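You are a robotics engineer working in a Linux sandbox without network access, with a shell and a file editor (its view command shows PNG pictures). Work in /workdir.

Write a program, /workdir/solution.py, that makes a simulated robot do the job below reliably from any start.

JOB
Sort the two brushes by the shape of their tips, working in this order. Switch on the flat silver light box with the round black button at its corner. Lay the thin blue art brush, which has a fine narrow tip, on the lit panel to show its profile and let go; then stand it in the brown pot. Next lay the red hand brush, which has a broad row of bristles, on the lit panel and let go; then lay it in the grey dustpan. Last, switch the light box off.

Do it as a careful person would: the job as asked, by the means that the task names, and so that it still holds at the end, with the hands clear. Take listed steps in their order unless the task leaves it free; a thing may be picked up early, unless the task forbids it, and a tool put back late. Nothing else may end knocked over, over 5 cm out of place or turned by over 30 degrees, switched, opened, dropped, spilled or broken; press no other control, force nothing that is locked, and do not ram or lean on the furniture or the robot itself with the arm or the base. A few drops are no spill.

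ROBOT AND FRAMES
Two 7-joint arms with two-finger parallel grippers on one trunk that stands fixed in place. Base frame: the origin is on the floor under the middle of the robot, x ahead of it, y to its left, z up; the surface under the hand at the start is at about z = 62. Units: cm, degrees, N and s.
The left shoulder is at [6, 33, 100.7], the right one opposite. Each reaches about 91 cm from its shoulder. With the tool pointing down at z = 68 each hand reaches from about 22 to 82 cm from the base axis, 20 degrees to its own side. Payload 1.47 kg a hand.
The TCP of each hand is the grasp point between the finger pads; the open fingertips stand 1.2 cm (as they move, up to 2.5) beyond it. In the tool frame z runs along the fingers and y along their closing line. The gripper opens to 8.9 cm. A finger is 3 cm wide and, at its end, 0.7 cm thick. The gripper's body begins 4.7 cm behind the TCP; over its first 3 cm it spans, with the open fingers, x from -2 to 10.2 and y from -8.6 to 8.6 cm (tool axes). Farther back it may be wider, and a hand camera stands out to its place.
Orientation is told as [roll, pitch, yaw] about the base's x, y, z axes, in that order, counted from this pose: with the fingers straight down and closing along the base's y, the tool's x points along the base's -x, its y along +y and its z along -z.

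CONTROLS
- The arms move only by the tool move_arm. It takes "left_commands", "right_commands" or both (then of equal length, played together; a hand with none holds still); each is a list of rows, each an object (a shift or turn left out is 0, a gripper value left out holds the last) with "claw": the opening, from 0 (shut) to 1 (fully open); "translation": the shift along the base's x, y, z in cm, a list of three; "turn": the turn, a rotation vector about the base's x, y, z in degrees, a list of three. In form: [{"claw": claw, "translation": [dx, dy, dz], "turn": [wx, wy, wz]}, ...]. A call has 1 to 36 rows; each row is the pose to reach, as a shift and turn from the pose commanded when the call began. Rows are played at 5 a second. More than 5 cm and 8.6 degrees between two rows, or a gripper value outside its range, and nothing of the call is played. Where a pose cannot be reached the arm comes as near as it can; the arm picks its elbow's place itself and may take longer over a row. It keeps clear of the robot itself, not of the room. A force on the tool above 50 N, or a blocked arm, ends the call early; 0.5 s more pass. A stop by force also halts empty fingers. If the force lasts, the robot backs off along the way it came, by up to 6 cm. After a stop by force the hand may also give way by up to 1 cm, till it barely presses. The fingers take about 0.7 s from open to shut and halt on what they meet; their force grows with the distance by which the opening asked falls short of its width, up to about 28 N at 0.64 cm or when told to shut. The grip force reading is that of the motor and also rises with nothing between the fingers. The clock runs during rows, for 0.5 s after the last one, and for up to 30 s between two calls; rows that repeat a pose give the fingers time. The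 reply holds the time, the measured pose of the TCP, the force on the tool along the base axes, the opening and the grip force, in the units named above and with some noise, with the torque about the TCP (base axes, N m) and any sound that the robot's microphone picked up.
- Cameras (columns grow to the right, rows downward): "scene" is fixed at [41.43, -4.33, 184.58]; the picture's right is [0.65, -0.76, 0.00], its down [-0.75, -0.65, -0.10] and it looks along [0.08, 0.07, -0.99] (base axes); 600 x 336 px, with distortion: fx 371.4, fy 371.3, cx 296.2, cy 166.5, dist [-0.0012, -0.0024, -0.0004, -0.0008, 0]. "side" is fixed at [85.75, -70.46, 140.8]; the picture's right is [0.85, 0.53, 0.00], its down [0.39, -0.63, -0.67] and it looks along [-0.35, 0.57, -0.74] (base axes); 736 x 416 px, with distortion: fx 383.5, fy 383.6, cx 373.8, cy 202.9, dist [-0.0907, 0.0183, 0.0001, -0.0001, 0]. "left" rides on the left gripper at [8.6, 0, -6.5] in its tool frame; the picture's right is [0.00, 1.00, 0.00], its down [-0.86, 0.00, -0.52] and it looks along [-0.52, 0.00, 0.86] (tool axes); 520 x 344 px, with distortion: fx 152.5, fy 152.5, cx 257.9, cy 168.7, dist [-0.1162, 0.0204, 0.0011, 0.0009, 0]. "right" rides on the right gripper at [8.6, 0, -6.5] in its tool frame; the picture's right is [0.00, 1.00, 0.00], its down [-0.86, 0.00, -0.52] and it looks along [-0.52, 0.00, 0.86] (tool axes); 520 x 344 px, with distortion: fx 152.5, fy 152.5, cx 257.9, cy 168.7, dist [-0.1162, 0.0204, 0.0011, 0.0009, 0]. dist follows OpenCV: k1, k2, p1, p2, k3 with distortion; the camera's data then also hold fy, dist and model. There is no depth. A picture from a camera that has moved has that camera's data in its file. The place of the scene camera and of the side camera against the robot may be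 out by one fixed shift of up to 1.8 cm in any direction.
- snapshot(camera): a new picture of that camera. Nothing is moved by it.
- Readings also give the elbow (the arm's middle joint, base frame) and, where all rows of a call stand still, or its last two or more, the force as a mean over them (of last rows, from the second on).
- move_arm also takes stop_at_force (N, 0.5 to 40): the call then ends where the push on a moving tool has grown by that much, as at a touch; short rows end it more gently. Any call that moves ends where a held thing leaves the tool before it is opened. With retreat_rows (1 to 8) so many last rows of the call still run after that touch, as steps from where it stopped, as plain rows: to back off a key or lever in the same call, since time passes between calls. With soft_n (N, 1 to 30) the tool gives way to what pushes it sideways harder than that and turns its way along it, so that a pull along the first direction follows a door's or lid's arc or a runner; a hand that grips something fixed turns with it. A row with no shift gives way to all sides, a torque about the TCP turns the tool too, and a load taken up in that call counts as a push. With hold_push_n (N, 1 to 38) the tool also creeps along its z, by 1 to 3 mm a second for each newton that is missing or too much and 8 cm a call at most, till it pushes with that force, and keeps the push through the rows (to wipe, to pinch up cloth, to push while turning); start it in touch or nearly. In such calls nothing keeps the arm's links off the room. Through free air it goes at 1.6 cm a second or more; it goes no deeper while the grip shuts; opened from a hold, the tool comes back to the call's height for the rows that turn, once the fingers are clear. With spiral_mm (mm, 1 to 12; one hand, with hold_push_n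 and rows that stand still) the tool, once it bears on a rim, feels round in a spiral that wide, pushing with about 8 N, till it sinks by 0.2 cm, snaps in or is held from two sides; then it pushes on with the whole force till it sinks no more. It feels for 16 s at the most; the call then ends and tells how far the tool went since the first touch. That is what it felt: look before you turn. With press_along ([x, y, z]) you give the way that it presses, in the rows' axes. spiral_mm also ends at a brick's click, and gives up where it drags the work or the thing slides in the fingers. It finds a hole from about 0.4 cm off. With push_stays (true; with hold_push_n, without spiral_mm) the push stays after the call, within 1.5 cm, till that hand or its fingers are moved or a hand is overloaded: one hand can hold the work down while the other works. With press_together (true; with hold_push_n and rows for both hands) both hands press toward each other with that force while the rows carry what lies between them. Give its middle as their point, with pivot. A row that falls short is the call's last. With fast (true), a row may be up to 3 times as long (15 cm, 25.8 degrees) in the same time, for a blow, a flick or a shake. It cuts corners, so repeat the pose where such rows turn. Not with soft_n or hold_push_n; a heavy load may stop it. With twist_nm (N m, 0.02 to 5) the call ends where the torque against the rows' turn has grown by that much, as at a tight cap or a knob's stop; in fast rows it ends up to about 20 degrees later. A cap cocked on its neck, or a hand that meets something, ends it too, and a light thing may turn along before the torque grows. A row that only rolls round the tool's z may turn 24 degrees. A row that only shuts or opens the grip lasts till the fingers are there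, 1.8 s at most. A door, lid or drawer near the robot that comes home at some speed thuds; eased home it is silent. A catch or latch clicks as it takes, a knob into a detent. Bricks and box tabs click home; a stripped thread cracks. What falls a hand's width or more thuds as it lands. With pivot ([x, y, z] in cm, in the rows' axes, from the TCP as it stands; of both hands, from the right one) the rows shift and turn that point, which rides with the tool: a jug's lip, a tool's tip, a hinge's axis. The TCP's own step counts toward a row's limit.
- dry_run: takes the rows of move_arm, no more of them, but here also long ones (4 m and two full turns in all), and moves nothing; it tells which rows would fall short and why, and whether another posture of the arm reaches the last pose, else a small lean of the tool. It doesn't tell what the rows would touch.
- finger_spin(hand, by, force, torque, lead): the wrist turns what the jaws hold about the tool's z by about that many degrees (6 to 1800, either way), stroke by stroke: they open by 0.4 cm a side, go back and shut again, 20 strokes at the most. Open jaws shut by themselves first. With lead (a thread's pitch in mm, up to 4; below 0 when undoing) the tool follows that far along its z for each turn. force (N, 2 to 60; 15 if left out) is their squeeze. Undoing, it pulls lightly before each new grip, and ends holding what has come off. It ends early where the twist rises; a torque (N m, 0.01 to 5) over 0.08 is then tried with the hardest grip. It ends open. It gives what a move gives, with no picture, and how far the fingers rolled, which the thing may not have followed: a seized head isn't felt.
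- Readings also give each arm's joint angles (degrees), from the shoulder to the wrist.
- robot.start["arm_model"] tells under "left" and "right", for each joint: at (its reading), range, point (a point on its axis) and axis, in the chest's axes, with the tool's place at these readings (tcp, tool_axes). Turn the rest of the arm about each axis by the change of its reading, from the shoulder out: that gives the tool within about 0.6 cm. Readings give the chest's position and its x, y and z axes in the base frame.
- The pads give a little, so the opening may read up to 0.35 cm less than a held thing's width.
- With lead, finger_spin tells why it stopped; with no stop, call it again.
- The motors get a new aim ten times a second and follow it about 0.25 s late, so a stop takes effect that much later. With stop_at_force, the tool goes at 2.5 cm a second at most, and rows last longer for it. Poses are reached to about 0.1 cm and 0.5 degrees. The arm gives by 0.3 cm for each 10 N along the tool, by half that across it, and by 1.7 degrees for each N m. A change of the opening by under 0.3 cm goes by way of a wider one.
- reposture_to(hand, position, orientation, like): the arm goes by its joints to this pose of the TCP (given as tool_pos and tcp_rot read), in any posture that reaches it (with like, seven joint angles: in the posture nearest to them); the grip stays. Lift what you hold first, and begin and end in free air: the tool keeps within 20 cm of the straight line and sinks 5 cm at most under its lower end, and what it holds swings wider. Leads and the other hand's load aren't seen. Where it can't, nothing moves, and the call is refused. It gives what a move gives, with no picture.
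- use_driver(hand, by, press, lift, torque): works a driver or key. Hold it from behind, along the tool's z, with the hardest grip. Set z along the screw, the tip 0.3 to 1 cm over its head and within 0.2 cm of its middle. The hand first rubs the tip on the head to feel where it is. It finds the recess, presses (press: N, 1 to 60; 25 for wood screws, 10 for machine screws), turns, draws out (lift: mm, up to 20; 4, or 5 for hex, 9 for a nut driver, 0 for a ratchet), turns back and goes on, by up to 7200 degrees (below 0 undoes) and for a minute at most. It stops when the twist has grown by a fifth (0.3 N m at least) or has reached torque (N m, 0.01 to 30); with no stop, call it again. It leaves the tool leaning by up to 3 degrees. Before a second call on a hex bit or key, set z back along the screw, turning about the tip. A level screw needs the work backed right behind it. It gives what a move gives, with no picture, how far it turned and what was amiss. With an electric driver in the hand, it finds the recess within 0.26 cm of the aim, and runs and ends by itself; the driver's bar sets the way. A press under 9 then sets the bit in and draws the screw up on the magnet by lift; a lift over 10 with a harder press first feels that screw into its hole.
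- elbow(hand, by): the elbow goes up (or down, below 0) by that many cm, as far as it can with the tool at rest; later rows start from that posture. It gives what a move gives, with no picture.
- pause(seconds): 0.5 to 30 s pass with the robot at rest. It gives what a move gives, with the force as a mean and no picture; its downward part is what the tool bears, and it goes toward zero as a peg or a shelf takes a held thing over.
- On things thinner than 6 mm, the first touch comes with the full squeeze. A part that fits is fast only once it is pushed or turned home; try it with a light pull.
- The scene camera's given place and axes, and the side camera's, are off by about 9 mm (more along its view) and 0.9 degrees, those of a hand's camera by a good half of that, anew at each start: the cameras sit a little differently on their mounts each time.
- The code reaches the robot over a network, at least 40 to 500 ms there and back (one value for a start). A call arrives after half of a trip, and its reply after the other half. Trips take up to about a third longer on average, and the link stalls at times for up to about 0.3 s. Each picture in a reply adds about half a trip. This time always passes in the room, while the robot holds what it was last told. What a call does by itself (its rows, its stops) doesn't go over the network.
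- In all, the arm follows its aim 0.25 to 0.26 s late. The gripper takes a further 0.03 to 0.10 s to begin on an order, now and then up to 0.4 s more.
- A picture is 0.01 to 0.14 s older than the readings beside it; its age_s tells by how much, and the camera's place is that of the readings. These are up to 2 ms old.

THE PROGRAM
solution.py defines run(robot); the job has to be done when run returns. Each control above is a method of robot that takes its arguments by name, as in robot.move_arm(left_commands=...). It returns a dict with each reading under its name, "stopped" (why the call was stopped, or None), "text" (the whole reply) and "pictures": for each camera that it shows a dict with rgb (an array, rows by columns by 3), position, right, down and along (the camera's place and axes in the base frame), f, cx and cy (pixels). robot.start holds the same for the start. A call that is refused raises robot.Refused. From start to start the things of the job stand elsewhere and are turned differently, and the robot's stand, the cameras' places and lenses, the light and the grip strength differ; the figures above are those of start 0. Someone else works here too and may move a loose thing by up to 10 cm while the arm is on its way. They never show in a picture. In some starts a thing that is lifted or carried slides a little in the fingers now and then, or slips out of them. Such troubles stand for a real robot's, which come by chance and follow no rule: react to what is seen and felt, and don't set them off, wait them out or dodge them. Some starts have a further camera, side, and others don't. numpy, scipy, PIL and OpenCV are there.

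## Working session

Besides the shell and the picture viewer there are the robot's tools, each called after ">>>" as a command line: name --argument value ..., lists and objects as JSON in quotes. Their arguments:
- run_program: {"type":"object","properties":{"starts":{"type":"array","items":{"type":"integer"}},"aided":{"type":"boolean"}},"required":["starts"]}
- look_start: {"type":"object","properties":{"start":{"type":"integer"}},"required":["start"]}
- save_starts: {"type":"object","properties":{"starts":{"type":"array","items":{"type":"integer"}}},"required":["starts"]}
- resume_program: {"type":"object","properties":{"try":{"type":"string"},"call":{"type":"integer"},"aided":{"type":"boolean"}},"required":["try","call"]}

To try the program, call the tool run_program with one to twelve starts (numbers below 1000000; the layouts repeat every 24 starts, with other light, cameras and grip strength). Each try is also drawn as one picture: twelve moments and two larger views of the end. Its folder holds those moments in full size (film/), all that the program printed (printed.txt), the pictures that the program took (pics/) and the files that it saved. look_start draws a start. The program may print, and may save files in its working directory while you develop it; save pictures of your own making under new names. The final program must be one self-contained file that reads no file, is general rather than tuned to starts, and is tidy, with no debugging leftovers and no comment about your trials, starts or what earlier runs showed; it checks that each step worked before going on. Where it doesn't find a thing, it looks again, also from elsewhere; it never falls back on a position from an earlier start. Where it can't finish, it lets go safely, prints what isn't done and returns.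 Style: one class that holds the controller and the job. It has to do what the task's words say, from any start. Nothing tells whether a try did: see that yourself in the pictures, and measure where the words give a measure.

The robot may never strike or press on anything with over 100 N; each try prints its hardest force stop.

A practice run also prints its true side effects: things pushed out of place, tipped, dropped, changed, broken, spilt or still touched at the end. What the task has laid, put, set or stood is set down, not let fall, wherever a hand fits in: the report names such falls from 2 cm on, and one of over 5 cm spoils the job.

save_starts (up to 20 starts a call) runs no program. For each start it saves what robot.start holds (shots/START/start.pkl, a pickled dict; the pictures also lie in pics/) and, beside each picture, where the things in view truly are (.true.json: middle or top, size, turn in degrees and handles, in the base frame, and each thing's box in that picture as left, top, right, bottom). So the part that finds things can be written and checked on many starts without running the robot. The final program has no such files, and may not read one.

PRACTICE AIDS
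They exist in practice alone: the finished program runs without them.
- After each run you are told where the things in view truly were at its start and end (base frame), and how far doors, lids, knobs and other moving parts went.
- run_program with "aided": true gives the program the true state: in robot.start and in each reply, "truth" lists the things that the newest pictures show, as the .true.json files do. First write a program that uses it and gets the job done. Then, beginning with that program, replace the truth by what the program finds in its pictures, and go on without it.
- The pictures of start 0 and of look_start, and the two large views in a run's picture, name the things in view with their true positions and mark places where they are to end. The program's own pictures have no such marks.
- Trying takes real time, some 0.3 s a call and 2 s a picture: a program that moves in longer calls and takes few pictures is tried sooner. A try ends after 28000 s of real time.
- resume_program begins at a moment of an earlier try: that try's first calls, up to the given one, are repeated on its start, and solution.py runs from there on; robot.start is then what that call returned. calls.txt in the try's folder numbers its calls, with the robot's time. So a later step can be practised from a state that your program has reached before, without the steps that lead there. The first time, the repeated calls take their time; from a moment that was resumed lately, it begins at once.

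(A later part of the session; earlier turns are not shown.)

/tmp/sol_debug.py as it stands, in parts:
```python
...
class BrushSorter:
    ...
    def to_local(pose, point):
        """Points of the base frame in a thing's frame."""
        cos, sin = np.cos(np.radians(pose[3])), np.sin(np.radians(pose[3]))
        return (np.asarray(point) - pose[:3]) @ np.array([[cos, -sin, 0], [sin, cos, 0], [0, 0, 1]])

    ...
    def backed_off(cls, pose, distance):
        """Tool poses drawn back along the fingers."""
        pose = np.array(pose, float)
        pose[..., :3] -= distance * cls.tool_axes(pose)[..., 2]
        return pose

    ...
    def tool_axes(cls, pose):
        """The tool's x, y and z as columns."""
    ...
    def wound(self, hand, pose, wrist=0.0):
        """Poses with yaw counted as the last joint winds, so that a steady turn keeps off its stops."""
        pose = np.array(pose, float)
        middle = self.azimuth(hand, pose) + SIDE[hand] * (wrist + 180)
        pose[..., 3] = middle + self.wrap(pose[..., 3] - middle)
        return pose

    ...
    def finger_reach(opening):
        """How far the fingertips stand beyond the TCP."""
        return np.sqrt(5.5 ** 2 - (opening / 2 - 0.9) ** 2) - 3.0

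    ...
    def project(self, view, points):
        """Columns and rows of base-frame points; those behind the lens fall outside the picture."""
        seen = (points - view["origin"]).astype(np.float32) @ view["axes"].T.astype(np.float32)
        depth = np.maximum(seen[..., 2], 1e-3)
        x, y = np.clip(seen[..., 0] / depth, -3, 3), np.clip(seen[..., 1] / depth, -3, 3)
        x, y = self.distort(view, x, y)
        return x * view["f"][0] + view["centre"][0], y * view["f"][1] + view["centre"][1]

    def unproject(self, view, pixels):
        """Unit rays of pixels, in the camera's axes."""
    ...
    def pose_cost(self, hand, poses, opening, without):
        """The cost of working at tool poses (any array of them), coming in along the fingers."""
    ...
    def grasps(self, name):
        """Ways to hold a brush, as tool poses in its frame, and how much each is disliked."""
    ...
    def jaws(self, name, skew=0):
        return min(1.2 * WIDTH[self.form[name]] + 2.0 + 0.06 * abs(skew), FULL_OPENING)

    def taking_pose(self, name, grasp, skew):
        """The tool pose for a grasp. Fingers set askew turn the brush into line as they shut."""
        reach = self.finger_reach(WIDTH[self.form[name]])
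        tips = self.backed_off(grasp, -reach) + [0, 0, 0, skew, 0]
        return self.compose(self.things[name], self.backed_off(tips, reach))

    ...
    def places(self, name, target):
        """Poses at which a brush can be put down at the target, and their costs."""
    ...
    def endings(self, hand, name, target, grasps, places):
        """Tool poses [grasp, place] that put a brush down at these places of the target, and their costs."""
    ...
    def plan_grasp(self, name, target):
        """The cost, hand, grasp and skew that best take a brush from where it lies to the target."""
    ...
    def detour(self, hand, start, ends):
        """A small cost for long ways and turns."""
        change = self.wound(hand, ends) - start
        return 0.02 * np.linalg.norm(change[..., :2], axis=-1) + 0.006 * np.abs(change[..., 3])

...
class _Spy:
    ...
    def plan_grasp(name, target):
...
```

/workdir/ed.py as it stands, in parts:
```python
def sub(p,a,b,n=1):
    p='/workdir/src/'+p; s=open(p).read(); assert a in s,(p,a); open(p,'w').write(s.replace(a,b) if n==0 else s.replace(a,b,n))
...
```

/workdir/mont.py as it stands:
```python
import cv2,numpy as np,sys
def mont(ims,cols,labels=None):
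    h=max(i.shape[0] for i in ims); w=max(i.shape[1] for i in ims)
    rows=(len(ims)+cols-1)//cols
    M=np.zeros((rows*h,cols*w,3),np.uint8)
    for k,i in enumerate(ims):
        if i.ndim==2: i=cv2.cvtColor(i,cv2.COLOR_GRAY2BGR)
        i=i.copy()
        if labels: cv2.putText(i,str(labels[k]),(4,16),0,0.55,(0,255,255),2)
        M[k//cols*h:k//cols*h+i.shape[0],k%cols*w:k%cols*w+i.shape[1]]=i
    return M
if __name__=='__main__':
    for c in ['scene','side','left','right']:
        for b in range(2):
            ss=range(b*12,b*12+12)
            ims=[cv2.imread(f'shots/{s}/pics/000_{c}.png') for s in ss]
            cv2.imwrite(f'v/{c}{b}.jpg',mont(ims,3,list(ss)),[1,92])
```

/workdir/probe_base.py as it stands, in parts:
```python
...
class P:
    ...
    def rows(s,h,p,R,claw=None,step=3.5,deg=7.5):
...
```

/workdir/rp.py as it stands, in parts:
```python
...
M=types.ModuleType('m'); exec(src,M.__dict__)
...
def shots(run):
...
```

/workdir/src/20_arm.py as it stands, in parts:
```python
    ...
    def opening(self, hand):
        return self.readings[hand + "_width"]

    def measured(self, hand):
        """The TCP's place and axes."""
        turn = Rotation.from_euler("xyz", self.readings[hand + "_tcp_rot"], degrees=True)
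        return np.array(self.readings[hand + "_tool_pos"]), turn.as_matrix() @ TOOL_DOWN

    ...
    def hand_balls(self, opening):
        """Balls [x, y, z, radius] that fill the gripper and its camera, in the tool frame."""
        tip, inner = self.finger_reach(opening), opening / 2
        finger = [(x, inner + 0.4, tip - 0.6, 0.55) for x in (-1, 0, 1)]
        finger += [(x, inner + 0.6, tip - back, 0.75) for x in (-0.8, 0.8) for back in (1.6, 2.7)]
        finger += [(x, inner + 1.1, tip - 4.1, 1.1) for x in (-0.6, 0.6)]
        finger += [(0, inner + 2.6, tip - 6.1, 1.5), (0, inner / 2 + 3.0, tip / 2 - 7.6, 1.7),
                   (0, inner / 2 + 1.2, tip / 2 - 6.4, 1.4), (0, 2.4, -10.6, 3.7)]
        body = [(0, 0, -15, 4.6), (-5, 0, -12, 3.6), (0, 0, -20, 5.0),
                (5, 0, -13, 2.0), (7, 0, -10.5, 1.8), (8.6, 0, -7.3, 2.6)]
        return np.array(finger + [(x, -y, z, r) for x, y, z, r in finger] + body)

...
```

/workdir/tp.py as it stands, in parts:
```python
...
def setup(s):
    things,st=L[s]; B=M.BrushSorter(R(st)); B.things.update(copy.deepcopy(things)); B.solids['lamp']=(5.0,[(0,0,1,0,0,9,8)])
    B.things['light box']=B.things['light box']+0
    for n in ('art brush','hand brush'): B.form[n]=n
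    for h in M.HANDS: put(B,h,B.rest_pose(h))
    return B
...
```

```bash
cd /workdir && cp /tmp/sol_debug.py solution.py; cat ed.py; sed -n 1,200p fz.py; cat fz.sh fs.sh; cat tp.py | head -40
```

```text
def sub(p,a,b,n=1):
    p='/workdir/src/'+p; s=open(p).read(); assert a in s,(p,a); open(p,'w').write(s.replace(a,b) if n==0 else s.replace(a,b,n))
def between(p,a,b,new):
    p='/workdir/src/'+p; s=open(p).read(); i=s.index(a); j=s.index(b,i) if b else len(s); open(p,'w').write(s[:i]+new+s[j:])
# kinematic fuzzing of the whole job: fz.py first last [level]
import sys,time,pickle,copy,io,contextlib,numpy as np
from rp import M
from scipy.spatial.transform import Rotation
L=pickle.load(open('layouts.pkl','rb'))
import glob,os
if not os.path.exists('starts.pkl'):
    STARTS=[[] for _ in range(24)]; seen=set()
    for f in glob.glob('shots/*/start.pkl')+glob.glob('runs/*/record.pkl'):
        n=int(f.split('/')[1].split('start')[-1])
        if n in seen: continue
        st=pickle.load(open(f,'rb')); st=st.get('start',st); seen.add(n); STARTS[n%24].append({k:v for k,v in st.items() if k not in('pictures','truth')})
    pickle.dump(STARTS,open('starts.pkl','wb'))
STARTS=pickle.load(open('starts.pkl','rb'))
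class Rob:
    class Refused(Exception): pass
    def __init__(s,st): s.start=st
    def elbow(s,hand,by):
        B=s.B; q=B.joints(hand); lo,hi=B.arms[hand]['range'].T; z0=None; B.count['elbow']+=1; B.calls+=1
        for _ in range(150):
            tcp,tool,pts,ax=B.chain(hand,q[None]); J=np.concatenate([np.cross(ax[0],tcp[0]-pts[0]),30*ax[0]],1).T
            n=np.linalg.svd(J)[2][-1]; z=pts[0,3,2]; z0=z if z0 is None else z0
            dz=(np.cross(ax[0,:3],pts[0,3]-pts[0,:3])[:,2]*n[:3]).sum()
            if abs(dz)<0.8 or z-z0>by: break
            new=q+np.sign(dz)*n*2
            if (new<lo+5).any() or (new>hi-5).any(): break
            q=B.follow(hand,new,B.pose(hand)[None,None])[0][0,-1]; B.check(hand,q[None])
        B.readings[hand+'_joint angles']=q; return {}
    def reposture_to(s,hand,position,orientation,like):
        B=s.B; B.count['repo']+=1; B.calls+=1; pose=np.array([*position,orientation[2],-orientation[1]])
        q=B.follow(hand,np.array(like),np.repeat(pose[None,None],4,1))[0][0,-1]
        path=np.linspace(B.joints(hand),q,20); tcp=B.chain(hand,path)[0]; a,b=tcp[0],tcp[-1]
        t=np.clip((tcp-a)@(b-a)/max((b-a)@(b-a),1e-6),0,1); dev=np.linalg.norm(tcp-a-t[:,None]*(b-a),axis=1).max()
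        pass
        B.check(hand,path); B.put(hand,q); return {}
class F(M.BrushSorter):
    def __init__(B,seed,level):
        things,st=L[seed%24]; S=STARTS[seed%24]; st=S[seed//24%len(S)]; things=dict(things); things['desk']=M.BrushSorter.compose(things['light box'],[1.2,-2.2,0,0]); B.wall=(99,); r=Rob(st); r.B=B; super().__init__(r); B.rng=np.random.default_rng(seed); B.level=level
        B.T=copy.deepcopy(things); B.TF={n:n for n in M.MOVABLE}; B.lit=False; B.inhand=None; B.log=[]; B.calls=0; B.maxsw=0
        import collections; B.count=collections.Counter(); B.moves=level; B.drops=level>1; B.readings['stopped']=None; B.bad=set()
    def put(B,h,q):
        tcp,tool,_,_=B.chain(h,q[None]); e=Rotation.from_matrix(tool[0]@M.TOOL_DOWN).as_euler('xyz',degrees=True)
        B.readings.update({h+'_joint angles':q,h+'_tool_pos':tcp[0].tolist(),h+'_tcp_rot':e.tolist()}); B.aim[h]=B.measured(h)
        if tcp[0,2]<80: B.maxsw=max(B.maxsw,abs(q[2]))
    def check(B,h,q):
        lo,hi=B.arms[h]['range'].T
        import traceback; why='<'.join(f.name for f in traceback.extract_stack()[::-1][1:7] if f.name not in('send','glide','persist','run','reach','one'))
        over=np.maximum(lo-q,q-hi).max(0)
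        if over.max()>1.5: B.bad.add(f'limit{1+over.argmax()} {h[0]} by {over.max():.0f} {why}@{B.calls}')
        if 'desk' not in B.things: return
        balls=B.arm_balls(h,q,B.hand_balls(B.opening(h)))
        g=(57.5-B.to_local(B.T['desk'],balls[...,:3])[...,1]-balls[...,3]).min(1)
        if g[0]>g.min() and g.min()<B.wall[0]: B.wall=(g.min(),why,q[g.argmin(),:3].round())
        for n in ('robot','lamp','pot','dustpan'):
            if n in B.things and (c:=B.crowding(balls,[m for m in B.things if m!=n])).max()>12:
                k=B.crowding(balls[c.argmax()][:,None],[m for m in B.things if m!=n]).argmax(); B.bad.add(f'hit {n} {h[0]} {c.max():.0f} ball{k} {balls[c.argmax(),k].round()} q{q[c.argmax()].round()} {why}@{B.calls}')
        o=B.present_balls(M.HANDS[h=='left']); d=np.linalg.norm(balls[:,1:,None,:3]-o[1:,:3],axis=3)-balls[:,1:,None,3]-o[1:,3]
        if d.min()<0: B.bad.add(f'arms@{B.calls} {d.min():.1f} {h[0]} {why} {B.pose(h).round()} {B.pose(M.HANDS[h=="left"]).round()} balls {np.unravel_index(d.argmin(),d.shape)}')
    def send(B,h,poses,opening=None,**o):
        B.calls+=1; drop=B.inhand and B.holder==h and B.drops and not o and B.rng.random()<0.12
        whole=poses
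        if drop: poses=poses[:1+B.rng.integers(len(poses))]
        q=B.follow(h,B.joints(h),np.repeat(poses,2,0)[None])[0][0]; B.check(h,q[1::2]); lo,hi=B.arms[h]['range'].T; B.put(h,np.clip(q[-1],lo,hi))
        if opening is not None: B.readings[h+'_width']=opening
        if drop:
            n=B.inhand; form=B.TF[n] if n=='art brush' else B.rng.choice(M.LOOKS_ONCE_HANDLED[n]); p=B.pose(h)
            if B.jolt(n,np.array([p[0],p[1],62,p[3]]),0,6,180,form): B.inhand=None; B.drops=B.rng.random()<0.3; B.readings[h+'_width']=0; B.log.append(f'DROP {B.T[n].round()} {form}')
            elif len(whole)>len(poses): return B.send(h,whole[len(poses):],opening)
        B.check_hold()
        if o and B.moves and B.rng.random()<0.2 and not B.inhand:
            n=min(('art brush','hand brush'),key=lambda n:np.linalg.norm(B.T[n][:2]-poses[-1,:2]))
            if np.linalg.norm(B.T[n][:2]-poses[-1,:2])<9 and B.jolt(n,B.T[n],5,10,35,B.TF[n]): B.moves-=1; B.log.append(f'MOVE {n[:3]} {B.T[n].round()}')
        if not o and B.moves and B.inhand and B.rng.random()<0.05:
            n=M.HOME[B.inhand]
            if np.linalg.norm(B.T[n][:2]-poses[-1,:2])>18 and B.jolt(n,B.T[n],5,10,35,n): B.moves-=1; B.log.append(f'MOVE {n[:3]} {B.T[n].round()}')
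        if o and np.linalg.norm(poses[-1,:2]-B.to_base(B.T['light box'],M.BUTTON)[:2])<1.2 and B.opening(h)<0.2: B.lit=not B.lit
        return 'touch' if o else None
    def jolt(B,name,base,r0,r1,turn,form):
        rng=B.rng; keep=B.things,B.form,B.held; B.things,B.form,B.held={**B.T,'robot':np.zeros(4)},{**B.TF,name:form},None
        try:
            for _ in range(60):
                p=base+[*(rng.uniform(r0,r1)*B.heading(rng.uniform(0,360)))[:2],0,rng.uniform(-turn,turn)]; p[2]=B.ground(p[:3])
                if name in ('pot','dustpan'):
                    pts=B.to_base(p,np.array([[0,0,0]] if name=='pot' else [[-17,0,0],[17,12,0],[17,-12,0],[-4,12,0],[-4,-12,0],[6,12,0]])); balls=np.column_stack([pts+[0,0,1],np.full(len(pts),4 if name=='pot' else 0.5)])
                    if p[2]>63: continue
                else: balls=B.thing_balls(name); balls[:,:3]=B.to_base(p,balls[:,:3])
                on=p[2]>63
                if not B.on_desk(balls[:,:3],0).all() or on and (B.ground(balls[:,:3])<63).mean()>0.3: continue
                if B.crowding(balls[None],(name,'light box') if on else (name,))[0]<4: B.T[name]=p; B.TF[name]=form; return True
        finally: B.things,B.form,B.held=keep
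    def creep(B,h,goal,force):
        goal=np.array(goal,float); goal[2]+=0.6*bool(B.held); return super().creep(h,goal,force)
    def set_jaws(B,h,opening,rows=1):
        B.calls+=1
        if opening==0:
            p=B.pose(h); tip=B.backed_off(p,-2.5)
            for n in ('art brush','hand brush'):
                l=B.to_local(B.T[n],tip[:3])
                if abs(l[1])<3 and abs(l[0])<10 and B.TF[n]!='standing brush':
                    B.inhand=n; opening=M.WIDTH[B.TF[n]]
        elif B.inhand:
            n=B.inhand; B.inhand=None; B.T[n]=B.things[n].copy()
            if n=='art brush' and np.linalg.norm(B.pose(h)[:2]-B.T['pot'][:2])<5: B.T[n]=B.T['pot'].copy(); B.TF[n]='standing brush'
            elif B.T[n][2]>63 and B.lit: B.count['shown '+n]+=1
        B.readings[h+'_width']=opening
    def snapshot(B,c): B.calls+=1; return c
    def calibrate(B,*a): pass
    def make_view(B,c,p): return {'camera':c,'origin':np.array([41,-4,184.]) if c=='scene' else B.measured(c)[0]+B.measured(c)[1]@[8.6,0,-6.5]}
    def fit_desk(B,v): return B.T['desk']+[B.rng.normal(),B.rng.normal()*1.3-0.5,0,B.rng.normal()*0.6]
    def find_lamp(B,v): B.things['lamp']=B.T['lamp']; B.solids['lamp']=(5.0,[(0,0,1,0,0,9,8)]); return True
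    def spot(B,v,name,form,reach,least):
        T=B.T[name]
        if form!=B.TF.get(name,name) or reach and np.linalg.norm(T[:2]-B.things[name][:2])>reach or name==B.inhand: return None
        if v['camera']!='scene' and np.linalg.norm(T[:2]-v['origin'][:2])>45: return None
        return T+B.rng.normal(size=4)*[.25,.25,0,.8],0.9,1.0
    def match(B,v,form,middle,r,least=0.5): return np.append(B.to_base(B.T['light box'],M.BUTTON),0),1,1
    def glow(B,v): return 0.8+0.9*B.lit
    def between_fingers(B,h,n): B.calls+=1; return B.near(B.T[n],B.things[n],2.5,10)
    def out_of_balance(B,h): return False
def one(seed,level,verbose=False):
    B=F(seed,level); t=time.time()
    class W:
        def write(s,x):
            if x.strip() and x!='Setback:': B.log.append(f'#{B.calls} '+x.strip().replace('the ','').replace(' is not between fingers',' gone').replace(' is not in fingers',' lost'))
    with contextlib.redirect_stdout(W()): B.run()
    ok=B.TF['art brush']=='standing brush' and np.linalg.norm(B.T['hand brush'][:2]-B.T['dustpan'][:2])<13 and not B.lit and B.count['shown art brush'] and B.count['shown hand brush'] and not B.inhand
    import itertools
    log=[k+(f' x{n}' if (n:=len(list(g)))>1 else '') for k,g in itertools.groupby(B.log)]
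    print(seed,'ok' if ok else 'FAIL',f'wall {B.wall[0]:.1f} {B.wall[1:] if B.wall[0]<4 else ""} calls {B.calls} sw {B.maxsw:.0f} el {B.count["elbow"]} re {B.count["repo"]}/{B.count["refused"]}',sorted(B.bad) or '','; '.join(log[:-1] if ok else log),f'{time.time()-t:.0f}s',flush=True)
    return B
if __name__=='__main__':
    for seed in range(int(sys.argv[1]),int(sys.argv[2])):
        if not os.environ.get('TIGHT') or seed%24 in (2,6,12,14,16,17,18,20): one(seed,int(sys.argv[3]))
#!/bin/bash
# fz.sh first count level
export OMP_NUM_THREADS=1 OPENBLAS_NUM_THREADS=1; cd /workdir; h=$(($1+$2/2))
python3 fz.py $1 $h $3 > f1.txt 2>&1 & python3 fz.py $h $(($1+$2)) $3 > f2.txt 2>&1; wait
cat f1.txt f2.txt > f.txt; echo "ok $(grep -c '^[0-9]* ok' f.txt) of $(wc -l < f.txt); wall: $(grep -o "wall [-0-9.]*" f.txt | cut -c6- | sort -n | head -20 | tr "\n" " ") swivel: $(grep -o "sw [0-9]*" f.txt | cut -c4- | sort -n | tail -8 | tr "\n" " ")"
grep "FAIL\|\['\|short\|no clear\|no way\|Error\|well within\|wall [-0-3]\.\|still" f.txt | sed 's/  */ /g; s/\.\]/]/g; s/\. / /g; s/art brush/A/g; s/hand brush/H/g' | cut -c1-${W:-300}
cd /workdir; cat f1.txt f2.txt > f0.txt; echo "ok $(grep -c '^[0-9]* ok' f0.txt) of $(wc -l < f0.txt)"; grep "FAIL\|\['\|short\|no clear\|no way\|Error\|well within\|still" f0.txt | sed 's/  */ /g; s/\.\]/]/g; s/\. / /g; s/art brush/A/g; s/hand brush/H/g' | cut -c1-${W:-350}; date
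# offline planning test on recorded layouts: tp.py [-m N] layouts...
import sys,time,pickle,copy,numpy as np
from rp import M,R
L=pickle.load(open('layouts.pkl','rb'))
def put(B,h,pose):
    pose=B.wound(h,pose); q=B.posture(h,pose[None])[0][0]
    B.readings[h+'_joint angles']=q; B.readings[h+'_tool_pos']=pose[:3]; B.readings[h+'_tcp_rot']=[0,-pose[4],pose[3]]
def setup(s):
    things,st=L[s]; B=M.BrushSorter(R(st)); B.things.update(copy.deepcopy(things)); B.solids['lamp']=(5.0,[(0,0,1,0,0,9,8)])
    B.things['light box']=B.things['light box']+0
    for n in ('art brush','hand brush'): B.form[n]=n
    for h in M.HANDS: put(B,h,B.rest_pose(h))
    return B
def step(B,name,target,out):
    for attempt in range(6):
        try:
            if not B.held:
                if target!='light box' and B.lies_badly(name):
                    out.append('relay'); 
                    if not step(B,name,'light box',out): return False
                c,h,g,k=B.plan_grasp(name,target)
                if c>2*M.TOO_COSTLY: out.append(f'NOWAY {c:.0f}'); return False
                pk=B.taking_pose(name,g,k); B.readings[h+'_width']=B.jaws(name)
                B.route(h,B.backed_off(pk,12)); put(B,h,pk+[0,0,4,0,0]); B.holder,B.held,B.grasp=h,name,g; B.readings[h+'_width']=M.WIDTH[B.form[name]]
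            c2,e=B.plan_ending(target); B.route(h,e+[0,0,11 if target=='pot' else 8,0,0])
        except RuntimeError as x: out.append('noroute'+'H'*bool(B.held)); continue
        new=np.array([0,0,0,e[3]-g[3]]); new[:3]=e[:3]-B.to_base(new,g[:3])
        out.append(f'{h[0]} {c:.1f} a{g[0]:.0f}t{g[4]:.0f}'+(f'SKEW{k}' if k else "")+(f' @{new[0]:.0f},{new[1]:.0f},{new[3]%360:.0f}' if target=='light box' else ''))
        B.things[name]=new; B.holder=B.held=None
        if target=='pot': B.things[name]=B.things['pot']; B.form[name]='standing brush'
        put(B,h,B.rest_pose(h)); return True
    out.append('FAIL'); return False
def jolt(B,name,rng):
    for _ in range(200):
        p=B.things[name]+[*(rng.uniform(5,10)*B.heading(rng.uniform(0,360)))[:2],0,rng.uniform(-35,35)]
        if name in ('pot','dustpan'): pts=B.to_base(p,np.array([[0,0,0]] if name=='pot' else [[-17,0,0],[17,12,0],[17,-12,0],[-4,12,0],[-4,-12,0],[6,12,0]])); balls=np.column_stack([pts+[0,0,1],np.full(len(pts),4 if name=='pot' else 0.5)])
        else: balls=B.thing_balls(name); balls[:,:3]=B.to_base(p,balls[:,:3])
        if not B.on_desk(balls[:,:3],0).all(): continue
        on=p[2]>63
        if on and (B.ground(balls[:,:3])<63).any(): continue
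```

```bash
cd /workdir && pkill -f fz.py; python3 - <<'E'
from ed import *
sub('20_arm.py','''        finger += [(0, inner + 2.6, tip - 6.1, 1.5), (0, inner / 2 + 3.0, tip / 2 - 7.6, 1.7),
                   (0, inner / 2 + 1.2, tip / 2 - 6.4, 1.4), (0, 2.4, -10.6, 3.7)]
        body = [(0, 0, -15, 4.6), (-5, 0, -12, 3.6), (0, 0, -20, 5.0),
                (5, 0, -13, 2.0), (7, 0, -10.5, 1.8), (8.6, 0, -7.3, 2.6)]
        return np.array(finger + [(x, -y, z, r) for x, y, z, r in finger] + body)''',
'''        finger += [(0, inner + 2.6, tip - 6.1, 1.5), (0, inner / 2 + 3.0, tip / 2 - 7.6, 1.7)]
        half = finger + [(x, y, -5.8, 1.45) for x in (-1, 1) for y in (1.2, 3.6)] + [(0, 2.4, -10.0, 3.8)]
        body = [(0, 0, -15, 4.6), (-5, 0, -12, 3.6), (0, 0, -20, 5.0),
                (5, 0, -13, 2.0), (7, 0, -10.5, 1.8), (8.6, 0, -7.3, 2.6)]
        return np.array(half + [(x, -y, z, r) for x, y, z, r in half] + body)''')
E
cat > t20.py <<'E'
import sys; from tp import *
def gaps(B,h,pose,opening,skip):
    out={}
    for d in (0,2,4):
        p=B.backed_off(pose,d); balls=B.hand_balls(opening); mid=p[:3]+balls[:,:3]@B.tool_axes(p).T
        for n in ('hand brush','art brush','pot','dustpan'):
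            if n==skip: continue
            loc=B.to_local(B.things[n],mid); g=np.inf
            for b in np.array(M.SOLIDS[B.form.get(n,n)][1]):
                bey=np.maximum(np.abs(loc-b[:3])-b[3:6],0); g=np.minimum(g,np.hypot(np.maximum(np.hypot(bey[:,0],bey[:,1])-b[6],0),bey[:,2]))
            g-=balls[:,3]
            if g.min()<out.get(n,(3.0,))[0]: out[n]=(round(g.min(),1),balls[g.argmin()])
    return out
if __name__=='__main__':
  for s in map(int,sys.argv[1:] or range(24)):
    B=setup(s)
    for n in ('art brush','hand brush'):
        c,h,g,k=B.plan_grasp(n,'light box')
        print(s,n[:3],h,f'{c:.1f}',g,k,gaps(B,h,B.taking_pose(n,g,k),B.jaws(n,k),n))
        B.things[n]=B.things['pot']; B.form[n]='standing brush'
E
python3 t20.py
```

```text
0 art left 2.9 [ -1.   -0.    2.6 180.    0. ] 0 {}
0 han left 3.6 [  3.    0.    6.2 180.    0. ] 0 {}
1 art left 3.1 [  1.3  -0.    2.9 180.   20. ] 0 {}
1 han left 4.3 [  3.    0.    6.2 180.    0. ] 0 {}
2 art left 5.4 [  6.4   0.    2.9   0.  -22. ] 0 {'pot': (np.float64(2.8), array([ -5. ,   0. , -12. ,   3.6]))}
2 han right 4.6 [  3.6  -0.    6.5 180.   15. ] 0 {}
3 art left 9.1 [-6.5 -0.   2.6  0.   0. ] 25 {'hand brush': (np.float64(1.8), array([-1. ,  3.6, -5.8,  1.4]))}
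3 han left 4.0 [  3.    0.    6.2 180.    0. ] 0 {}
4 art left 4.0 [  1.3  -0.    2.9 180.   20. ] 0 {'hand brush': (np.float64(2.5), array([ 8.6,  0. , -7.3,  2.6]))}
4 han left 6.1 [ 2.4  0.   6.5  0.  15. ] 0 {}
5 art left 1.8 [ -1.   -0.    2.6 180.    0. ] 0 {}
5 han left 4.7 [3.  0.  6.2 0.  0. ] 0 {}
6 art right 5.5 [ -7.4   0.    2.9 180.  -22. ] 0 {}
6 han right 4.7 [  3.6  -0.    6.5 180.   15. ] 0 {}
7 art left 3.0 [ -1.   -0.    2.6 180.    0. ] 0 {}
7 han left 4.4 [  3.    0.    6.2 180.    0. ] 0 {}
8 art left 3.6 [  1.3  -0.    2.9 180.   20. ] 0 {}
8 han right 8.8 [  6.7   0.    6.6   0.  -30. ] 0 {}
9 art left 3.3 [  1.3  -0.    2.9 180.   20. ] 0 {'hand brush': (np.float64(1.6), array([ 0. ,  4.1, -3.6,  1.5]))}
9 han left 5.0 [  3.    0.    6.2 180.    0. ] 0 {}
10 art left 2.5 [ -1.   -0.    2.6 180.    0. ] 0 {}
10 han left 4.0 [  3.    0.    6.2 180.    0. ] 0 {}
11 art left 4.9 [  2.9   0.    2.9   0.  -22. ] 0 {'hand brush': (np.float64(1.7), array([ 0.6,  2.6, -1.6,  1.1]))}
11 han left 4.0 [  3.    0.    6.2 180.    0. ] 0 {}
12 art right 5.1 [ -6.5  -0.    2.6 180.    0. ] 0 {'hand brush': (np.float64(1.2), array([ 8.6,  0. , -7.3,  2.6])), 'pot': (np.float64(2.7), array([-1. , -3.6, -5.8,  1.4]))}
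12 han right 3.6 [  3.    0.    6.2 180.    0. ] 0 {}
13 art right 2.5 [ -0.2  -0.    2.9 180.   20. ] 0 {}
13 han right 3.1 [  3.    0.    6.2 180.    0. ] 0 {}
14 art right 2.2 [ -0.1   0.    2.9   0.  -22. ] 0 {}
14 han right 3.5 [3.  0.  6.2 0.  0. ] 0 {}
15 art right 3.2 [-1.  -0.   2.6  0.   0. ] 0 {'hand brush': (np.float64(2.8), array([ 0. ,  4.1, -3.6,  1.5]))}
15 han right 4.3 [ 2.4  0.   6.5  0.  15. ] 0 {}
16 art right 2.6 [ -0.1   0.    2.9   0.  -22. ] 0 {}
16 han right 3.1 [3.  0.  6.2 0.  0. ] 0 {}
17 art right 2.3 [2.  0.  2.6 0.  0. ] 0 {}
17 han right 3.2 [  3.    0.    6.2 180.    0. ] 0 {}
18 art left 3.9 [  6.3  -0.    2.9 180.   20. ] 0 {}
18 han right 4.8 [  3.6  -0.    6.5 180.   15. ] 0 {}
19 art left 6.3 [ -5.7  -0.    2.9 180.   20. ] 0 {'hand brush': (np.float64(1.3), array([ 0. , -4.1, -3.6,  1.5]))}
19 han left 4.1 [  3.    0.    6.2 180.    0. ] 0 {}
20 art right 3.7 [ -0.1   0.    2.9   0.  -22. ] 0 {'hand brush': (np.float64(2.5), array([ 0. ,  4.1, -3.6,  1.5]))}
20 han right 3.3 [  3.    0.    6.2 180.    0. ] 0 {}
21 art right 2.4 [0.5 0.  2.6 0.  0. ] 0 {'hand brush': (np.float64(2.0), array([ 0. ,  4.1, -3.6,  1.5]))}
21 han right 3.2 [3.  0.  6.2 0.  0. ] 0 {}
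22 art left 3.2 [  1.4   0.    2.9   0.  -22. ] 0 {}
22 han right 8.3 [  1.4   0.    6.5 180.  -42. ] 0 {}
23 art left 2.6 [2.  0.  2.6 0.  0. ] 0 {}
23 han left 4.3 [  3.    0.    6.2 180.    0. ] 0 {}
```

```bash
cd /workdir && python3 - <<'E'
from ed import *
sub('20_arm.py','(0, inner / 2 + 3.0, tip / 2 - 7.6, 1.7)]','(0, 0.45 * inner + 3.8, tip - 8.0, 1.7)]')
E
cat > t19.py <<'E'
from rp import *
from mont import mont
E=list(shots('026_start99')); ims=[]
for c in (13,25,51,20):
    e=[x for x in E if x['call']==c][0]
    B,view,p=e['make']()
    tcp,tool=B.measured('left')
    im=cv2.resize((255*(p['rgb'][...,::-1]/255)**0.6).astype(np.uint8),None,fx=2,fy=2,interpolation=cv2.INTER_CUBIC)
    for b in B.hand_balls(B.opening('left'))[:-6]:
        if b[1]<0: continue
        c=tcp+tool@b[:3]; d=np.linalg.norm(c-view['origin'])
        n=(c-view['origin'])/d; u=np.cross(n,[1,0,0.3]);u/=np.linalg.norm(u);w=np.cross(n,u)
        a=np.linspace(0,6.3,40); P=c+b[3]*(np.cos(a)[:,None]*u+np.sin(a)[:,None]*w); x,y=B.project(view,P)
        cv2.polylines(im,[np.stack([x*2,y*2],1).astype(np.int32)],True,(0,255,255),1)
    ims.append(im[350:,480:])
cv2.imwrite('v/a.jpg',mont(ims,2,['']*4))
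E
python3 t19.py
```

```text
(no output)
```

View /workdir/v/a.jpg

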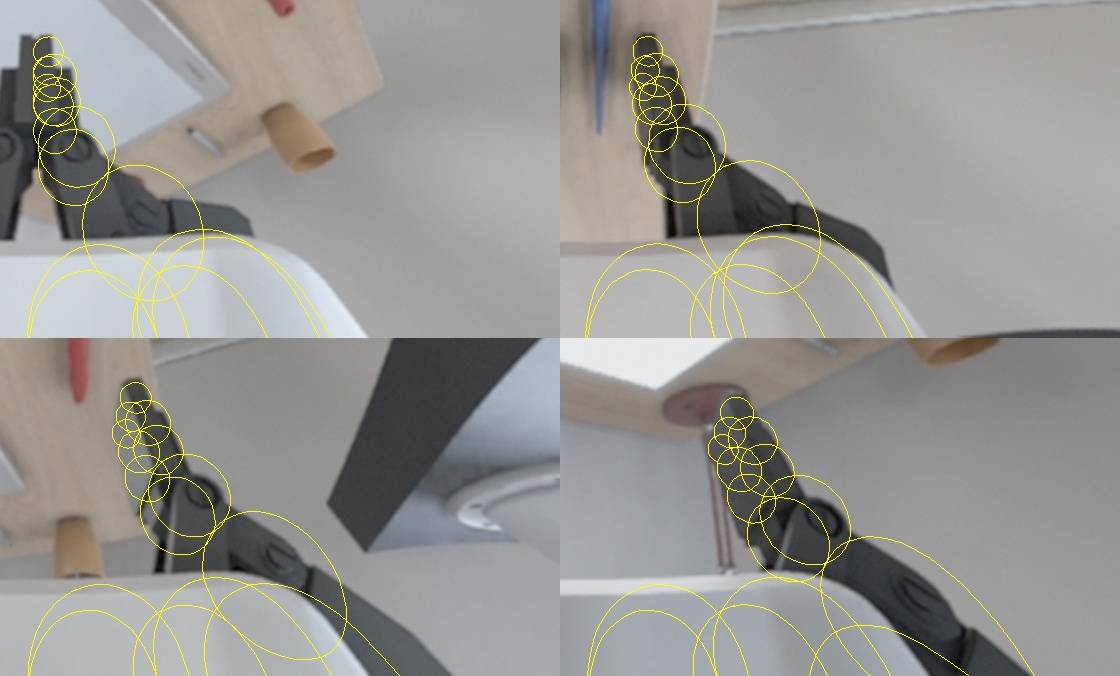

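```bash
cd /workdir && cat > t21.py <<'E'
from rp import *
E=list(shots('026_start99'))
for c,pxs in ((13,[(364,282.5),(366,292),(325,275)]),(25,[(390,291),(402,305),(357,277)]),(51,[(445,321),(395,290)]),(20,[(444,320)])):
    e=[x for x in E if x['call']==c][0]
    B,view,p=e['make'](); tcp,tool=B.measured('left'); o=(view['origin']-tcp)@tool; w=B.opening('left')
    for px in pxs:
        r=(B.unproject(view,np.array([px],float))@view['axes'])[0]@tool
        print(w,round(B.finger_reach(w),2),px,[o+r*(x-o[0])/r[0] for x in (0.6,1.0)])
E
python3 t21.py
```

```text
0.0 2.43 (364, 282.5) [array([ 0.6,  5.2, -3.8]), array([ 1. ,  4.9, -3.9])]
0.0 2.43 (366, 292) [array([ 0.6,  5.1, -4.2]), array([ 1. ,  4.8, -4.3])]
0.0 2.43 (325, 275) [array([ 0.6,  3.3, -3.3]), array([ 1. ,  3.2, -3.4])]
3.04 2.46 (390, 291) [array([ 0.6,  6.4, -4.3]), array([ 1. ,  6.1, -4.4])]
3.04 2.46 (402, 305) [array([ 0.6,  6.5, -4.8]), array([ 1. ,  6.2, -4.9])]
3.04 2.46 (357, 277) [array([ 0.6,  5. , -3.5]), array([ 1. ,  4.8, -3.7])]
6.32 2.01 (445, 321) [array([ 0.6,  7.8, -5.2]), array([ 1. ,  7.4, -5.3])]
6.32 2.01 (395, 290) [array([ 0.6,  6.6, -4.2]), array([ 1. ,  6.3, -4.3])]
8.87 1.21 (444, 320) [array([ 0.6,  7.8, -5.2]), array([ 1. ,  7.4, -5.3])]
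```

```bash
cd /workdir && python3 - <<'E'
from ed import *
sub('20_arm.py','(0, inner + 2.6, tip - 6.1, 1.5), (0, 0.45 * inner + 3.8, tip - 8.0, 1.7)]','(0, inner + 2.5, tip - 6.1, 1.4), (0, 0.77 * inner + 4.1, -0.5 * inner - 4.7, 1.3)]')
E
python3 t20.py | grep "hand brush'\|pot'\|dustpan'"
```

```text
2 art left 5.4 [  6.4   0.    2.9   0.  -22. ] 0 {'pot': (np.float64(2.8), array([ -5. ,   0. , -12. ,   3.6]))}
3 art left 8.9 [  1.4   0.    2.9   0.  -22. ] -45 {'hand brush': (np.float64(1.4), array([ 0. ,  5.4, -4. ,  1.4]))}
4 art left 4.0 [  1.3  -0.    2.9 180.   20. ] 0 {'hand brush': (np.float64(2.5), array([ 8.6,  0. , -7.3,  2.6]))}
9 art left 6.2 [  1.3  -0.    2.9 180.   20. ] 0 {'hand brush': (np.float64(0.6), array([ 0. ,  5.3, -5.5,  1.3]))}
11 art left 4.9 [  2.9   0.    2.9   0.  -22. ] 0 {'hand brush': (np.float64(1.7), array([ 0.6,  2.6, -1.6,  1.1]))}
12 art right 5.1 [ -6.5  -0.    2.6 180.    0. ] 0 {'hand brush': (np.float64(1.2), array([ 8.6,  0. , -7.3,  2.6])), 'pot': (np.float64(2.7), array([-1. , -3.6, -5.8,  1.4]))}
15 art right 3.4 [-1.  -0.   2.6  0.   0. ] 0 {'hand brush': (np.float64(2.2), array([ 0. ,  5.3, -5.5,  1.3]))}
19 art right 6.7 [-6.5 -0.   2.6  0.   0. ] 0 {'hand brush': (np.float64(2.9), array([-1. ,  3.6, -5.8,  1.4]))}
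20 art right 4.3 [-1.  -0.   2.6  0.   0. ] 0 {'hand brush': (np.float64(2.8), array([ 0. ,  5.3, -5.5,  1.3]))}
21 art right 3.8 [-1.  -0.   2.6  0.   0. ] 0 {'hand brush': (np.float64(1.1), array([ 0. ,  5.3, -5.5,  1.3]))}
```

```bash
cd /workdir && cat > t22.py <<'E'
import sys; from t20 import *
for s in map(int,sys.argv[1:]):
    B=setup(s); n='art brush'; print(s,B.things[n],B.things['hand brush'])
    G,d=B.grasps(n); rows=[]
    for h in M.HANDS:
        for k in M.SKEWS[n]:
            P=B.wound(h,B.taking_pose(n,G,k)); c=B.pose_cost(h,P,B.jaws(n,k),(n,)); c0=B.pose_cost(h,P,B.jaws(n,k),(n,'hand brush'))
            for i in range(len(G)): rows.append((c[i]+d[i]+2.5*abs(k)**0.2,c0[i],h,G[i],k,P[i]))
    rows.sort(key=lambda r:r[0])
    for r in rows[:10]: print('   ',f'{r[0]:.1f} arm {r[1]:.1f}',r[2],r[3],r[4],gaps(B,r[2],r[5],B.jaws(n,r[4]),n).get('hand brush'))
E
python3 t22.py 3 9 12 21 | sed 's/np.float64//; s/array//'
```

```text
3 [ 40.6  13.4  62.  264. ] [ 46.1   2.8  62.  269.9]
    1.3 arm 0.0 left [-7.3 -0.   2.9  0.  20. ] 0 ((2.6), ([-0.6,  2.6, -1.6,  1.1]))
    1.6 arm 0.3 left [ -7.4   0.    2.9 180.  -22. ] 0 ((2.7), ([ 0.6, -2.6, -1.6,  1.1]))
    3.2 arm 1.5 left [ -7.9   0.    2.9 180.  -35. ] 0 None
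    5.3 arm 1.4 left [ -4.9   0.    2.9 180.  -35. ] 0 ((0.9), ([ 0.6, -2.6, -1.6,  1.1]))
    6.0 arm 0.2 left [-7.3 -0.   2.9  0.  20. ] 25 None
    6.2 arm 0.0 left [-6.5 -0.   2.6  0.   0. ] 25 ((1.8), ([-1. ,  3.6, -5.8,  1.4]))
    6.2 arm 0.3 right [-6.5 -0.   2.6  0.   0. ] 25 ((1.8), ([-1. ,  3.6, -5.8,  1.4]))
    6.4 arm 0.3 right [-4.3 -0.   2.9  0.  20. ] 45 ((2.4), ([-0.8,  3.5,  0.5,  0.8]))
    6.4 arm 0.5 left [ -7.4   0.    2.9 180.  -22. ] 25 None
    6.4 arm 0.3 right [ -4.4   0.    2.9 180.  -22. ] 45 ((2.5), ([ 0.8, -3.5, -0.6,  0.8]))
9 [37.9  4.4 62.  90. ] [ 46.3   2.8  62.  269.9]
    4.1 arm 0.0 left [2.  0.  2.6 0.  0. ] 0 ((0.7), ([ 0. , -5.3, -5.5,  1.3]))
    4.1 arm 0.0 left [  2.    0.    2.6 180.    0. ] 0 ((0.7), ([ 0. ,  5.3, -5.5,  1.3]))
    4.1 arm 0.0 right [  2.    0.    2.6 180.    0. ] 0 ((0.7), ([ 0. ,  5.3, -5.5,  1.3]))
    4.1 arm 0.1 right [2.  0.  2.6 0.  0. ] 0 ((0.7), ([ 0. , -5.3, -5.5,  1.3]))
    4.2 arm 0.0 left [ -0.2  -0.    2.9 180.   20. ] 0 ((0.6), ([ 0. ,  5.3, -5.5,  1.3]))
    4.2 arm 0.1 right [ -0.2  -0.    2.9 180.   20. ] 0 ((0.6), ([ 0. ,  5.3, -5.5,  1.3]))
    4.2 arm 0.0 left [  1.3  -0.    2.9 180.   20. ] 0 ((0.6), ([ 0. ,  5.3, -5.5,  1.3]))
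    4.2 arm 0.1 right [  1.3  -0.    2.9 180.   20. ] 0 ((0.6), ([ 0. ,  5.3, -5.5,  1.3]))
    4.3 arm 0.0 left [ -0.1   0.    2.9   0.  -22. ] 0 ((0.6), ([ 0. , -5.3, -5.5,  1.3]))
    4.4 arm 0.1 left [  2.8  -0.    2.9 180.   20. ] 0 ((0.7), ([ 0. ,  5.3, -5.5,  1.3]))
12 [ 41.7   5.6  62.  267.8] [ 46.   -7.5  62.  270.5]
    2.4 arm 0.2 left [ -6.5  -0.    2.6 180.    0. ] 0 ((1.2), ([ 8.6,  0. , -7.3,  2.6]))
    2.5 arm 0.2 right [ -6.5  -0.    2.6 180.    0. ] 0 ((1.2), ([ 8.6,  0. , -7.3,  2.6]))
    3.4 arm 2.4 left [ -4.4   0.    2.9 180.  -22. ] 0 ((2.3), ([ 0.6, -2.6, -1.6,  1.1]))
    3.8 arm 2.7 right [ -4.4   0.    2.9 180.  -22. ] 0 ((2.3), ([ 0.6, -2.6, -1.6,  1.1]))
    6.1 arm 0.1 right [-1.8 -0.   2.9  0.  20. ] 45 ((2.3), ([-0.8,  3.5,  0.5,  0.8]))
    6.1 arm 0.1 right [ -1.9   0.    2.9 180.  -22. ] 45 ((2.4), ([ 1. , -3.3,  1.5,  0.6]))
    6.2 arm 0.8 right [-4.3 -0.   2.9  0.  20. ] 25 None
    6.4 arm 0.4 left [ -1.9   0.    2.9 180.  -22. ] 45 ((2.4), ([ 1. , -3.3,  1.5,  0.6]))
    6.5 arm 1.0 left [-4.3 -0.   2.9  0.  20. ] 25 None
    6.6 arm 0.2 left [ -6.5  -0.    2.6 180.    0. ] -25 ((1.6), ([ 1. , -3.6, -5.8,  1.4]))
21 [ 38.1  19.4  62.  270.3] [ 46.7  12.   62.  268.2]
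    1.6 arm 0.4 left [-7.3 -0.   2.9  0.  20. ] 0 ((2.2), ([ 0. ,  5.3, -5.5,  1.3]))
    2.0 arm 0.2 right [-1.  -0.   2.6  0.   0. ] 0 ((1.1), ([ 0. ,  5.3, -5.5,  1.3]))
    2.0 arm 0.1 left [ -1.   -0.    2.6 180.    0. ] 0 ((1.1), ([ 0. , -5.3, -5.5,  1.3]))
    2.0 arm 0.1 left [-1.  -0.   2.6  0.   0. ] 0 ((1.1), ([ 0. ,  5.3, -5.5,  1.3]))
    2.0 arm 0.2 left [-1.8 -0.   2.9  0.  20. ] 0 ((1.2), ([ 0. ,  5.3, -5.5,  1.3]))
    2.1 arm 0.4 right [-3.5 -0.   2.6  0.   0. ] 0 ((1.2), ([ 0. ,  5.3, -5.5,  1.3]))
    2.1 arm 0.2 left [ -3.5  -0.    2.6 180.    0. ] 0 ((1.2), ([ 0. , -5.3, -5.5,  1.3]))
    2.1 arm 0.2 left [-3.5 -0.   2.6  0.   0. ] 0 ((1.2), ([ 0. ,  5.3, -5.5,  1.3]))
    2.1 arm 0.4 right [ -1.   -0.    2.6 180.    0. ] 0 ((1.1), ([ 0. , -5.3, -5.5,  1.3]))
    2.1 arm 0.2 left [-4.3 -0.   2.9  0.  20. ] 0 ((1.3), ([ 0. ,  5.3, -5.5,  1.3]))
```

```bash
cd /workdir && cat > t23.py <<'E'
import sys; from t20 import *
for s in map(int,sys.argv[1:]):
    B=setup(s); n='art brush'; print(s,B.things)
    G,d=B.grasps(n); P,f=B.places(n,'light box'); print('places',len(P),f.min(),f.max(),sorted(set((P[:,3]%360).round())), P[:,:2].min(0),P[:,:2].max(0))
    rows=[]
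    for h in M.HANDS:
        T=B.wound(h,B.taking_pose(n,G,0)); c=B.pose_cost(h,T,B.jaws(n),(n,))+d
        E,e=B.endings(h,n,'light box',G,P); det=B.detour(h,T[:,None],E)
        for i in range(len(G)):
            j=(e[i]+f+det[i]).argmin(); rows.append((c[i],e[i,j],f[j],det[i,j],h,G[i],P[j]))
    rows.sort(key=lambda r:r[0])
    for r in rows[:8]: print('   ',np.array(r[:4]),*r[4:])
E
python3 t23.py 3 9 12 21
```

```text
3 {'robot': array([0., 0., 0., 0.]), 'light box': array([71.6,  9.6, 62. ,  0. ]), 'desk': array([ 71.8,   7.8,  62. , 360. ]), 'pot': array([53.4, 46.8, 62. ,  0. ]), 'dustpan': array([ 61.2, -27.7,  62. ,   0.7]), 'hand brush': array([ 46.1,   2.8,  62. , 269.9]), 'art brush': array([ 40.6,  13.4,  62. , 264. ]), 'lamp': array([73.3, 37.6, 97.4,  0. ])}
places 70 0.9228863296335563 2.798733788583468 [np.float64(90.0), np.float64(105.0), np.float64(120.0), np.float64(135.0), np.float64(150.0), np.float64(210.0), np.float64(225.0), np.float64(240.0), np.float64(255.0), np.float64(270.0)] [62.6  0.6] [72.6 15.6]
    [ 1.3 12.6  2.1  0.5] left [-7.3 -0.   2.9  0.  20. ] [ 62.6   9.6  64.2 270. ]
    [ 1.6 19.6  2.1  0.5] left [ -7.4   0.    2.9 180.  -22. ] [ 62.6   9.6  64.2 270. ]
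    [ 3.2 69.6  2.1  0.5] left [ -7.9   0.    2.9 180.  -35. ] [ 62.6   9.6  64.2 270. ]
    [ 5.3 59.6  2.1  0.5] left [ -4.9   0.    2.9 180.  -35. ] [ 62.6   9.6  64.2 270. ]
    [ 6.5 19.2  1.9  0.5] left [ -8.3   0.    2.7 180.  -48. ] [ 62.6  12.6  64.2 270. ]
    [6.6 6.4 2.1 0.5] left [ -4.4   0.    2.9 180.  -22. ] [ 62.6   9.6  64.2 270. ]
    [ 7.2 28.4  1.9  0.5] left [ -5.3   0.    2.7 180.  -48. ] [ 62.6  12.6  64.2 270. ]
    [7.7 1.1 1.2 0.5] left [ -6.5  -0.    2.6 180.    0. ] [ 64.6  12.6  64.2 270. ]
9 {'robot': array([0., 0., 0., 0.]), 'light box': array([71.7,  9.8, 62. , -0. ]), 'desk': array([74.7,  7.8, 62. , -0. ]), 'pot': array([51. , 49.8, 62. ,  0. ]), 'dustpan': array([ 82. , -30.6,  62. , 162. ]), 'hand brush': array([ 46.3,   2.8,  62. , 269.9]), 'art brush': array([37.9,  4.4, 62. , 90. ]), 'lamp': array([73.4, 36.3, 98.4,  0. ])}
places 70 0.9080328725562167 3.766456972699202 [np.float64(90.0), np.float64(105.0), np.float64(120.0), np.float64(135.0), np.float64(150.0), np.float64(210.0), np.float64(225.0), np.float64(240.0), np.float64(255.0), np.float64(270.0)] [62.7  0.8] [72.7 15.8]
    [4.1 0.2 1.5 0.8] left [2.  0.  2.6 0.  0. ] [ 68.7   3.8  64.2 120. ]
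    [4.1 0.3 1.5 0.8] left [  2.    0.    2.6 180.    0. ] [ 68.7   3.8  64.2 120. ]
    [4.1 0.3 3.2 1.6] right [  2.    0.    2.6 180.    0. ] [ 62.7   6.8  64.2 270. ]
    [4.1 0.3 3.2 1.6] right [2.  0.  2.6 0.  0. ] [ 62.7   6.8  64.2 270. ]
    [4.2 0.1 0.9 1. ] left [ -0.2  -0.    2.9 180.   20. ] [ 72.7   3.8  64.2 135. ]
    [4.2 0.6 1.3 1.8] right [ -0.2  -0.    2.9 180.   20. ] [ 66.7   9.8  64.2 255. ]
    [4.2 0.1 0.9 0.9] left [  1.3  -0.    2.9 180.   20. ] [ 72.7   3.8  64.2 135. ]
    [4.2 0.2 1.3 1.7] right [  1.3  -0.    2.9 180.   20. ] [ 66.7   9.8  64.2 255. ]
12 {'robot': array([0., 0., 0., 0.]), 'light box': array([ 72.6,   0.2,  62. , 359.1]), 'desk': array([73.3, -1.3, 62. , -0. ]), 'pot': array([48.6, 20.4, 62. ,  0. ]), 'dustpan': array([ 66.9, -42.3,  62. ,   0.3]), 'hand brush': array([ 46. ,  -7.5,  62. , 270.5]), 'art brush': array([ 41.7,   5.6,  62. , 267.8]), 'lamp': array([73. , 26.5, 98.3,  0. ])}
places 70 0.7759301761360697 1.8075810556000285 [np.float64(119.0), np.float64(134.0), np.float64(149.0), np.float64(209.0), np.float64(224.0), np.float64(239.0), np.float64(254.0), np.float64(269.0), np.float64(284.0)] [63.6 -5.8] [73.7  6.2]
    [2.4 1.6 0.9 0.5] left [ -6.5  -0.    2.6 180.    0. ] [ 65.6  -2.7  64.2 629.1]
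    [2.5 0.4 1.8 0.5] right [ -6.5  -0.    2.6 180.    0. ] [ 63.6  -2.7  64.2 629.1]
    [3.4 4.3 1.2 0.6] left [ -4.4   0.    2.9 180.  -22. ] [ 67.6  -2.8  64.2 644.1]
    [  3.8 469.7   1.5   2. ] right [ -4.4   0.    2.9 180.  -22. ] [ 69.6  -5.8  64.2 479.1]
    [6.8 0.4 1.8 0.5] right [-6.5 -0.   2.6  0.   0. ] [ 63.6  -2.7  64.2 629.1]
    [6.8 1.6 0.9 0.5] left [-6.5 -0.   2.6  0.   0. ] [ 65.6  -2.7  64.2 629.1]
    [8.  7.7 1.2 0.6] left [-7.3 -0.   2.9  0.  20. ] [ 67.6  -2.8  64.2 644.1]
    [  8.1 560.9   1.5   1.7] right [-7.3 -0.   2.9  0.  20. ] [ 69.6  -5.8  64.2 479.1]
21 {'robot': array([0., 0., 0., 0.]), 'light box': array([66.9,  4.5, 62. ,  0. ]), 'desk': array([68.5,  2.8, 62. , -0.5]), 'pot': array([42.6, 45. , 62. ,  0. ]), 'dustpan': array([ 50.2, -37.6,  62. , 179.3]), 'hand brush': array([ 46.7,  12. ,  62. , 268.2]), 'art brush': array([ 38.1,  19.4,  62. , 270.3]), 'lamp': array([68. , 32.4, 97.4,  0. ])}
places 70 0.9020383887451381 3.0195876550973457 [np.float64(90.0), np.float64(105.0), np.float64(120.0), np.float64(135.0), np.float64(150.0), np.float64(210.0), np.float64(225.0), np.float64(240.0), np.float64(255.0), np.float64(270.0)] [57.9 -4.5] [67.9 10.5]
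    [1.6 5.3 2.9 0.5] left [-7.3 -0.   2.9  0.  20. ] [ 57.9   1.5  64.2 270. ]
    [2.  0.3 1.1 0.5] right [-1.  -0.   2.6  0.   0. ] [ 59.9   7.5  64.2 270. ]
    [2.  0.6 1.1 0.5] left [ -1.   -0.    2.6 180.    0. ] [ 59.9   7.5  64.2 270. ]
    [2.  0.6 1.1 0.5] left [-1.  -0.   2.6  0.   0. ] [ 59.9   7.5  64.2 270. ]
    [2.  0.4 2.9 0.5] left [-1.8 -0.   2.9  0.  20. ] [ 57.9   1.5  64.2 270. ]
    [2.1 0.2 1.6 0.5] right [-3.5 -0.   2.6  0.   0. ] [ 59.9   4.5  64.2 270. ]
    [2.1 0.5 1.6 0.5] left [ -3.5  -0.    2.6 180.    0. ] [ 59.9   4.5  64.2 270. ]
    [2.1 0.5 1.6 0.5] left [-3.5 -0.   2.6  0.   0. ] [ 59.9   4.5  64.2 270. ]
```

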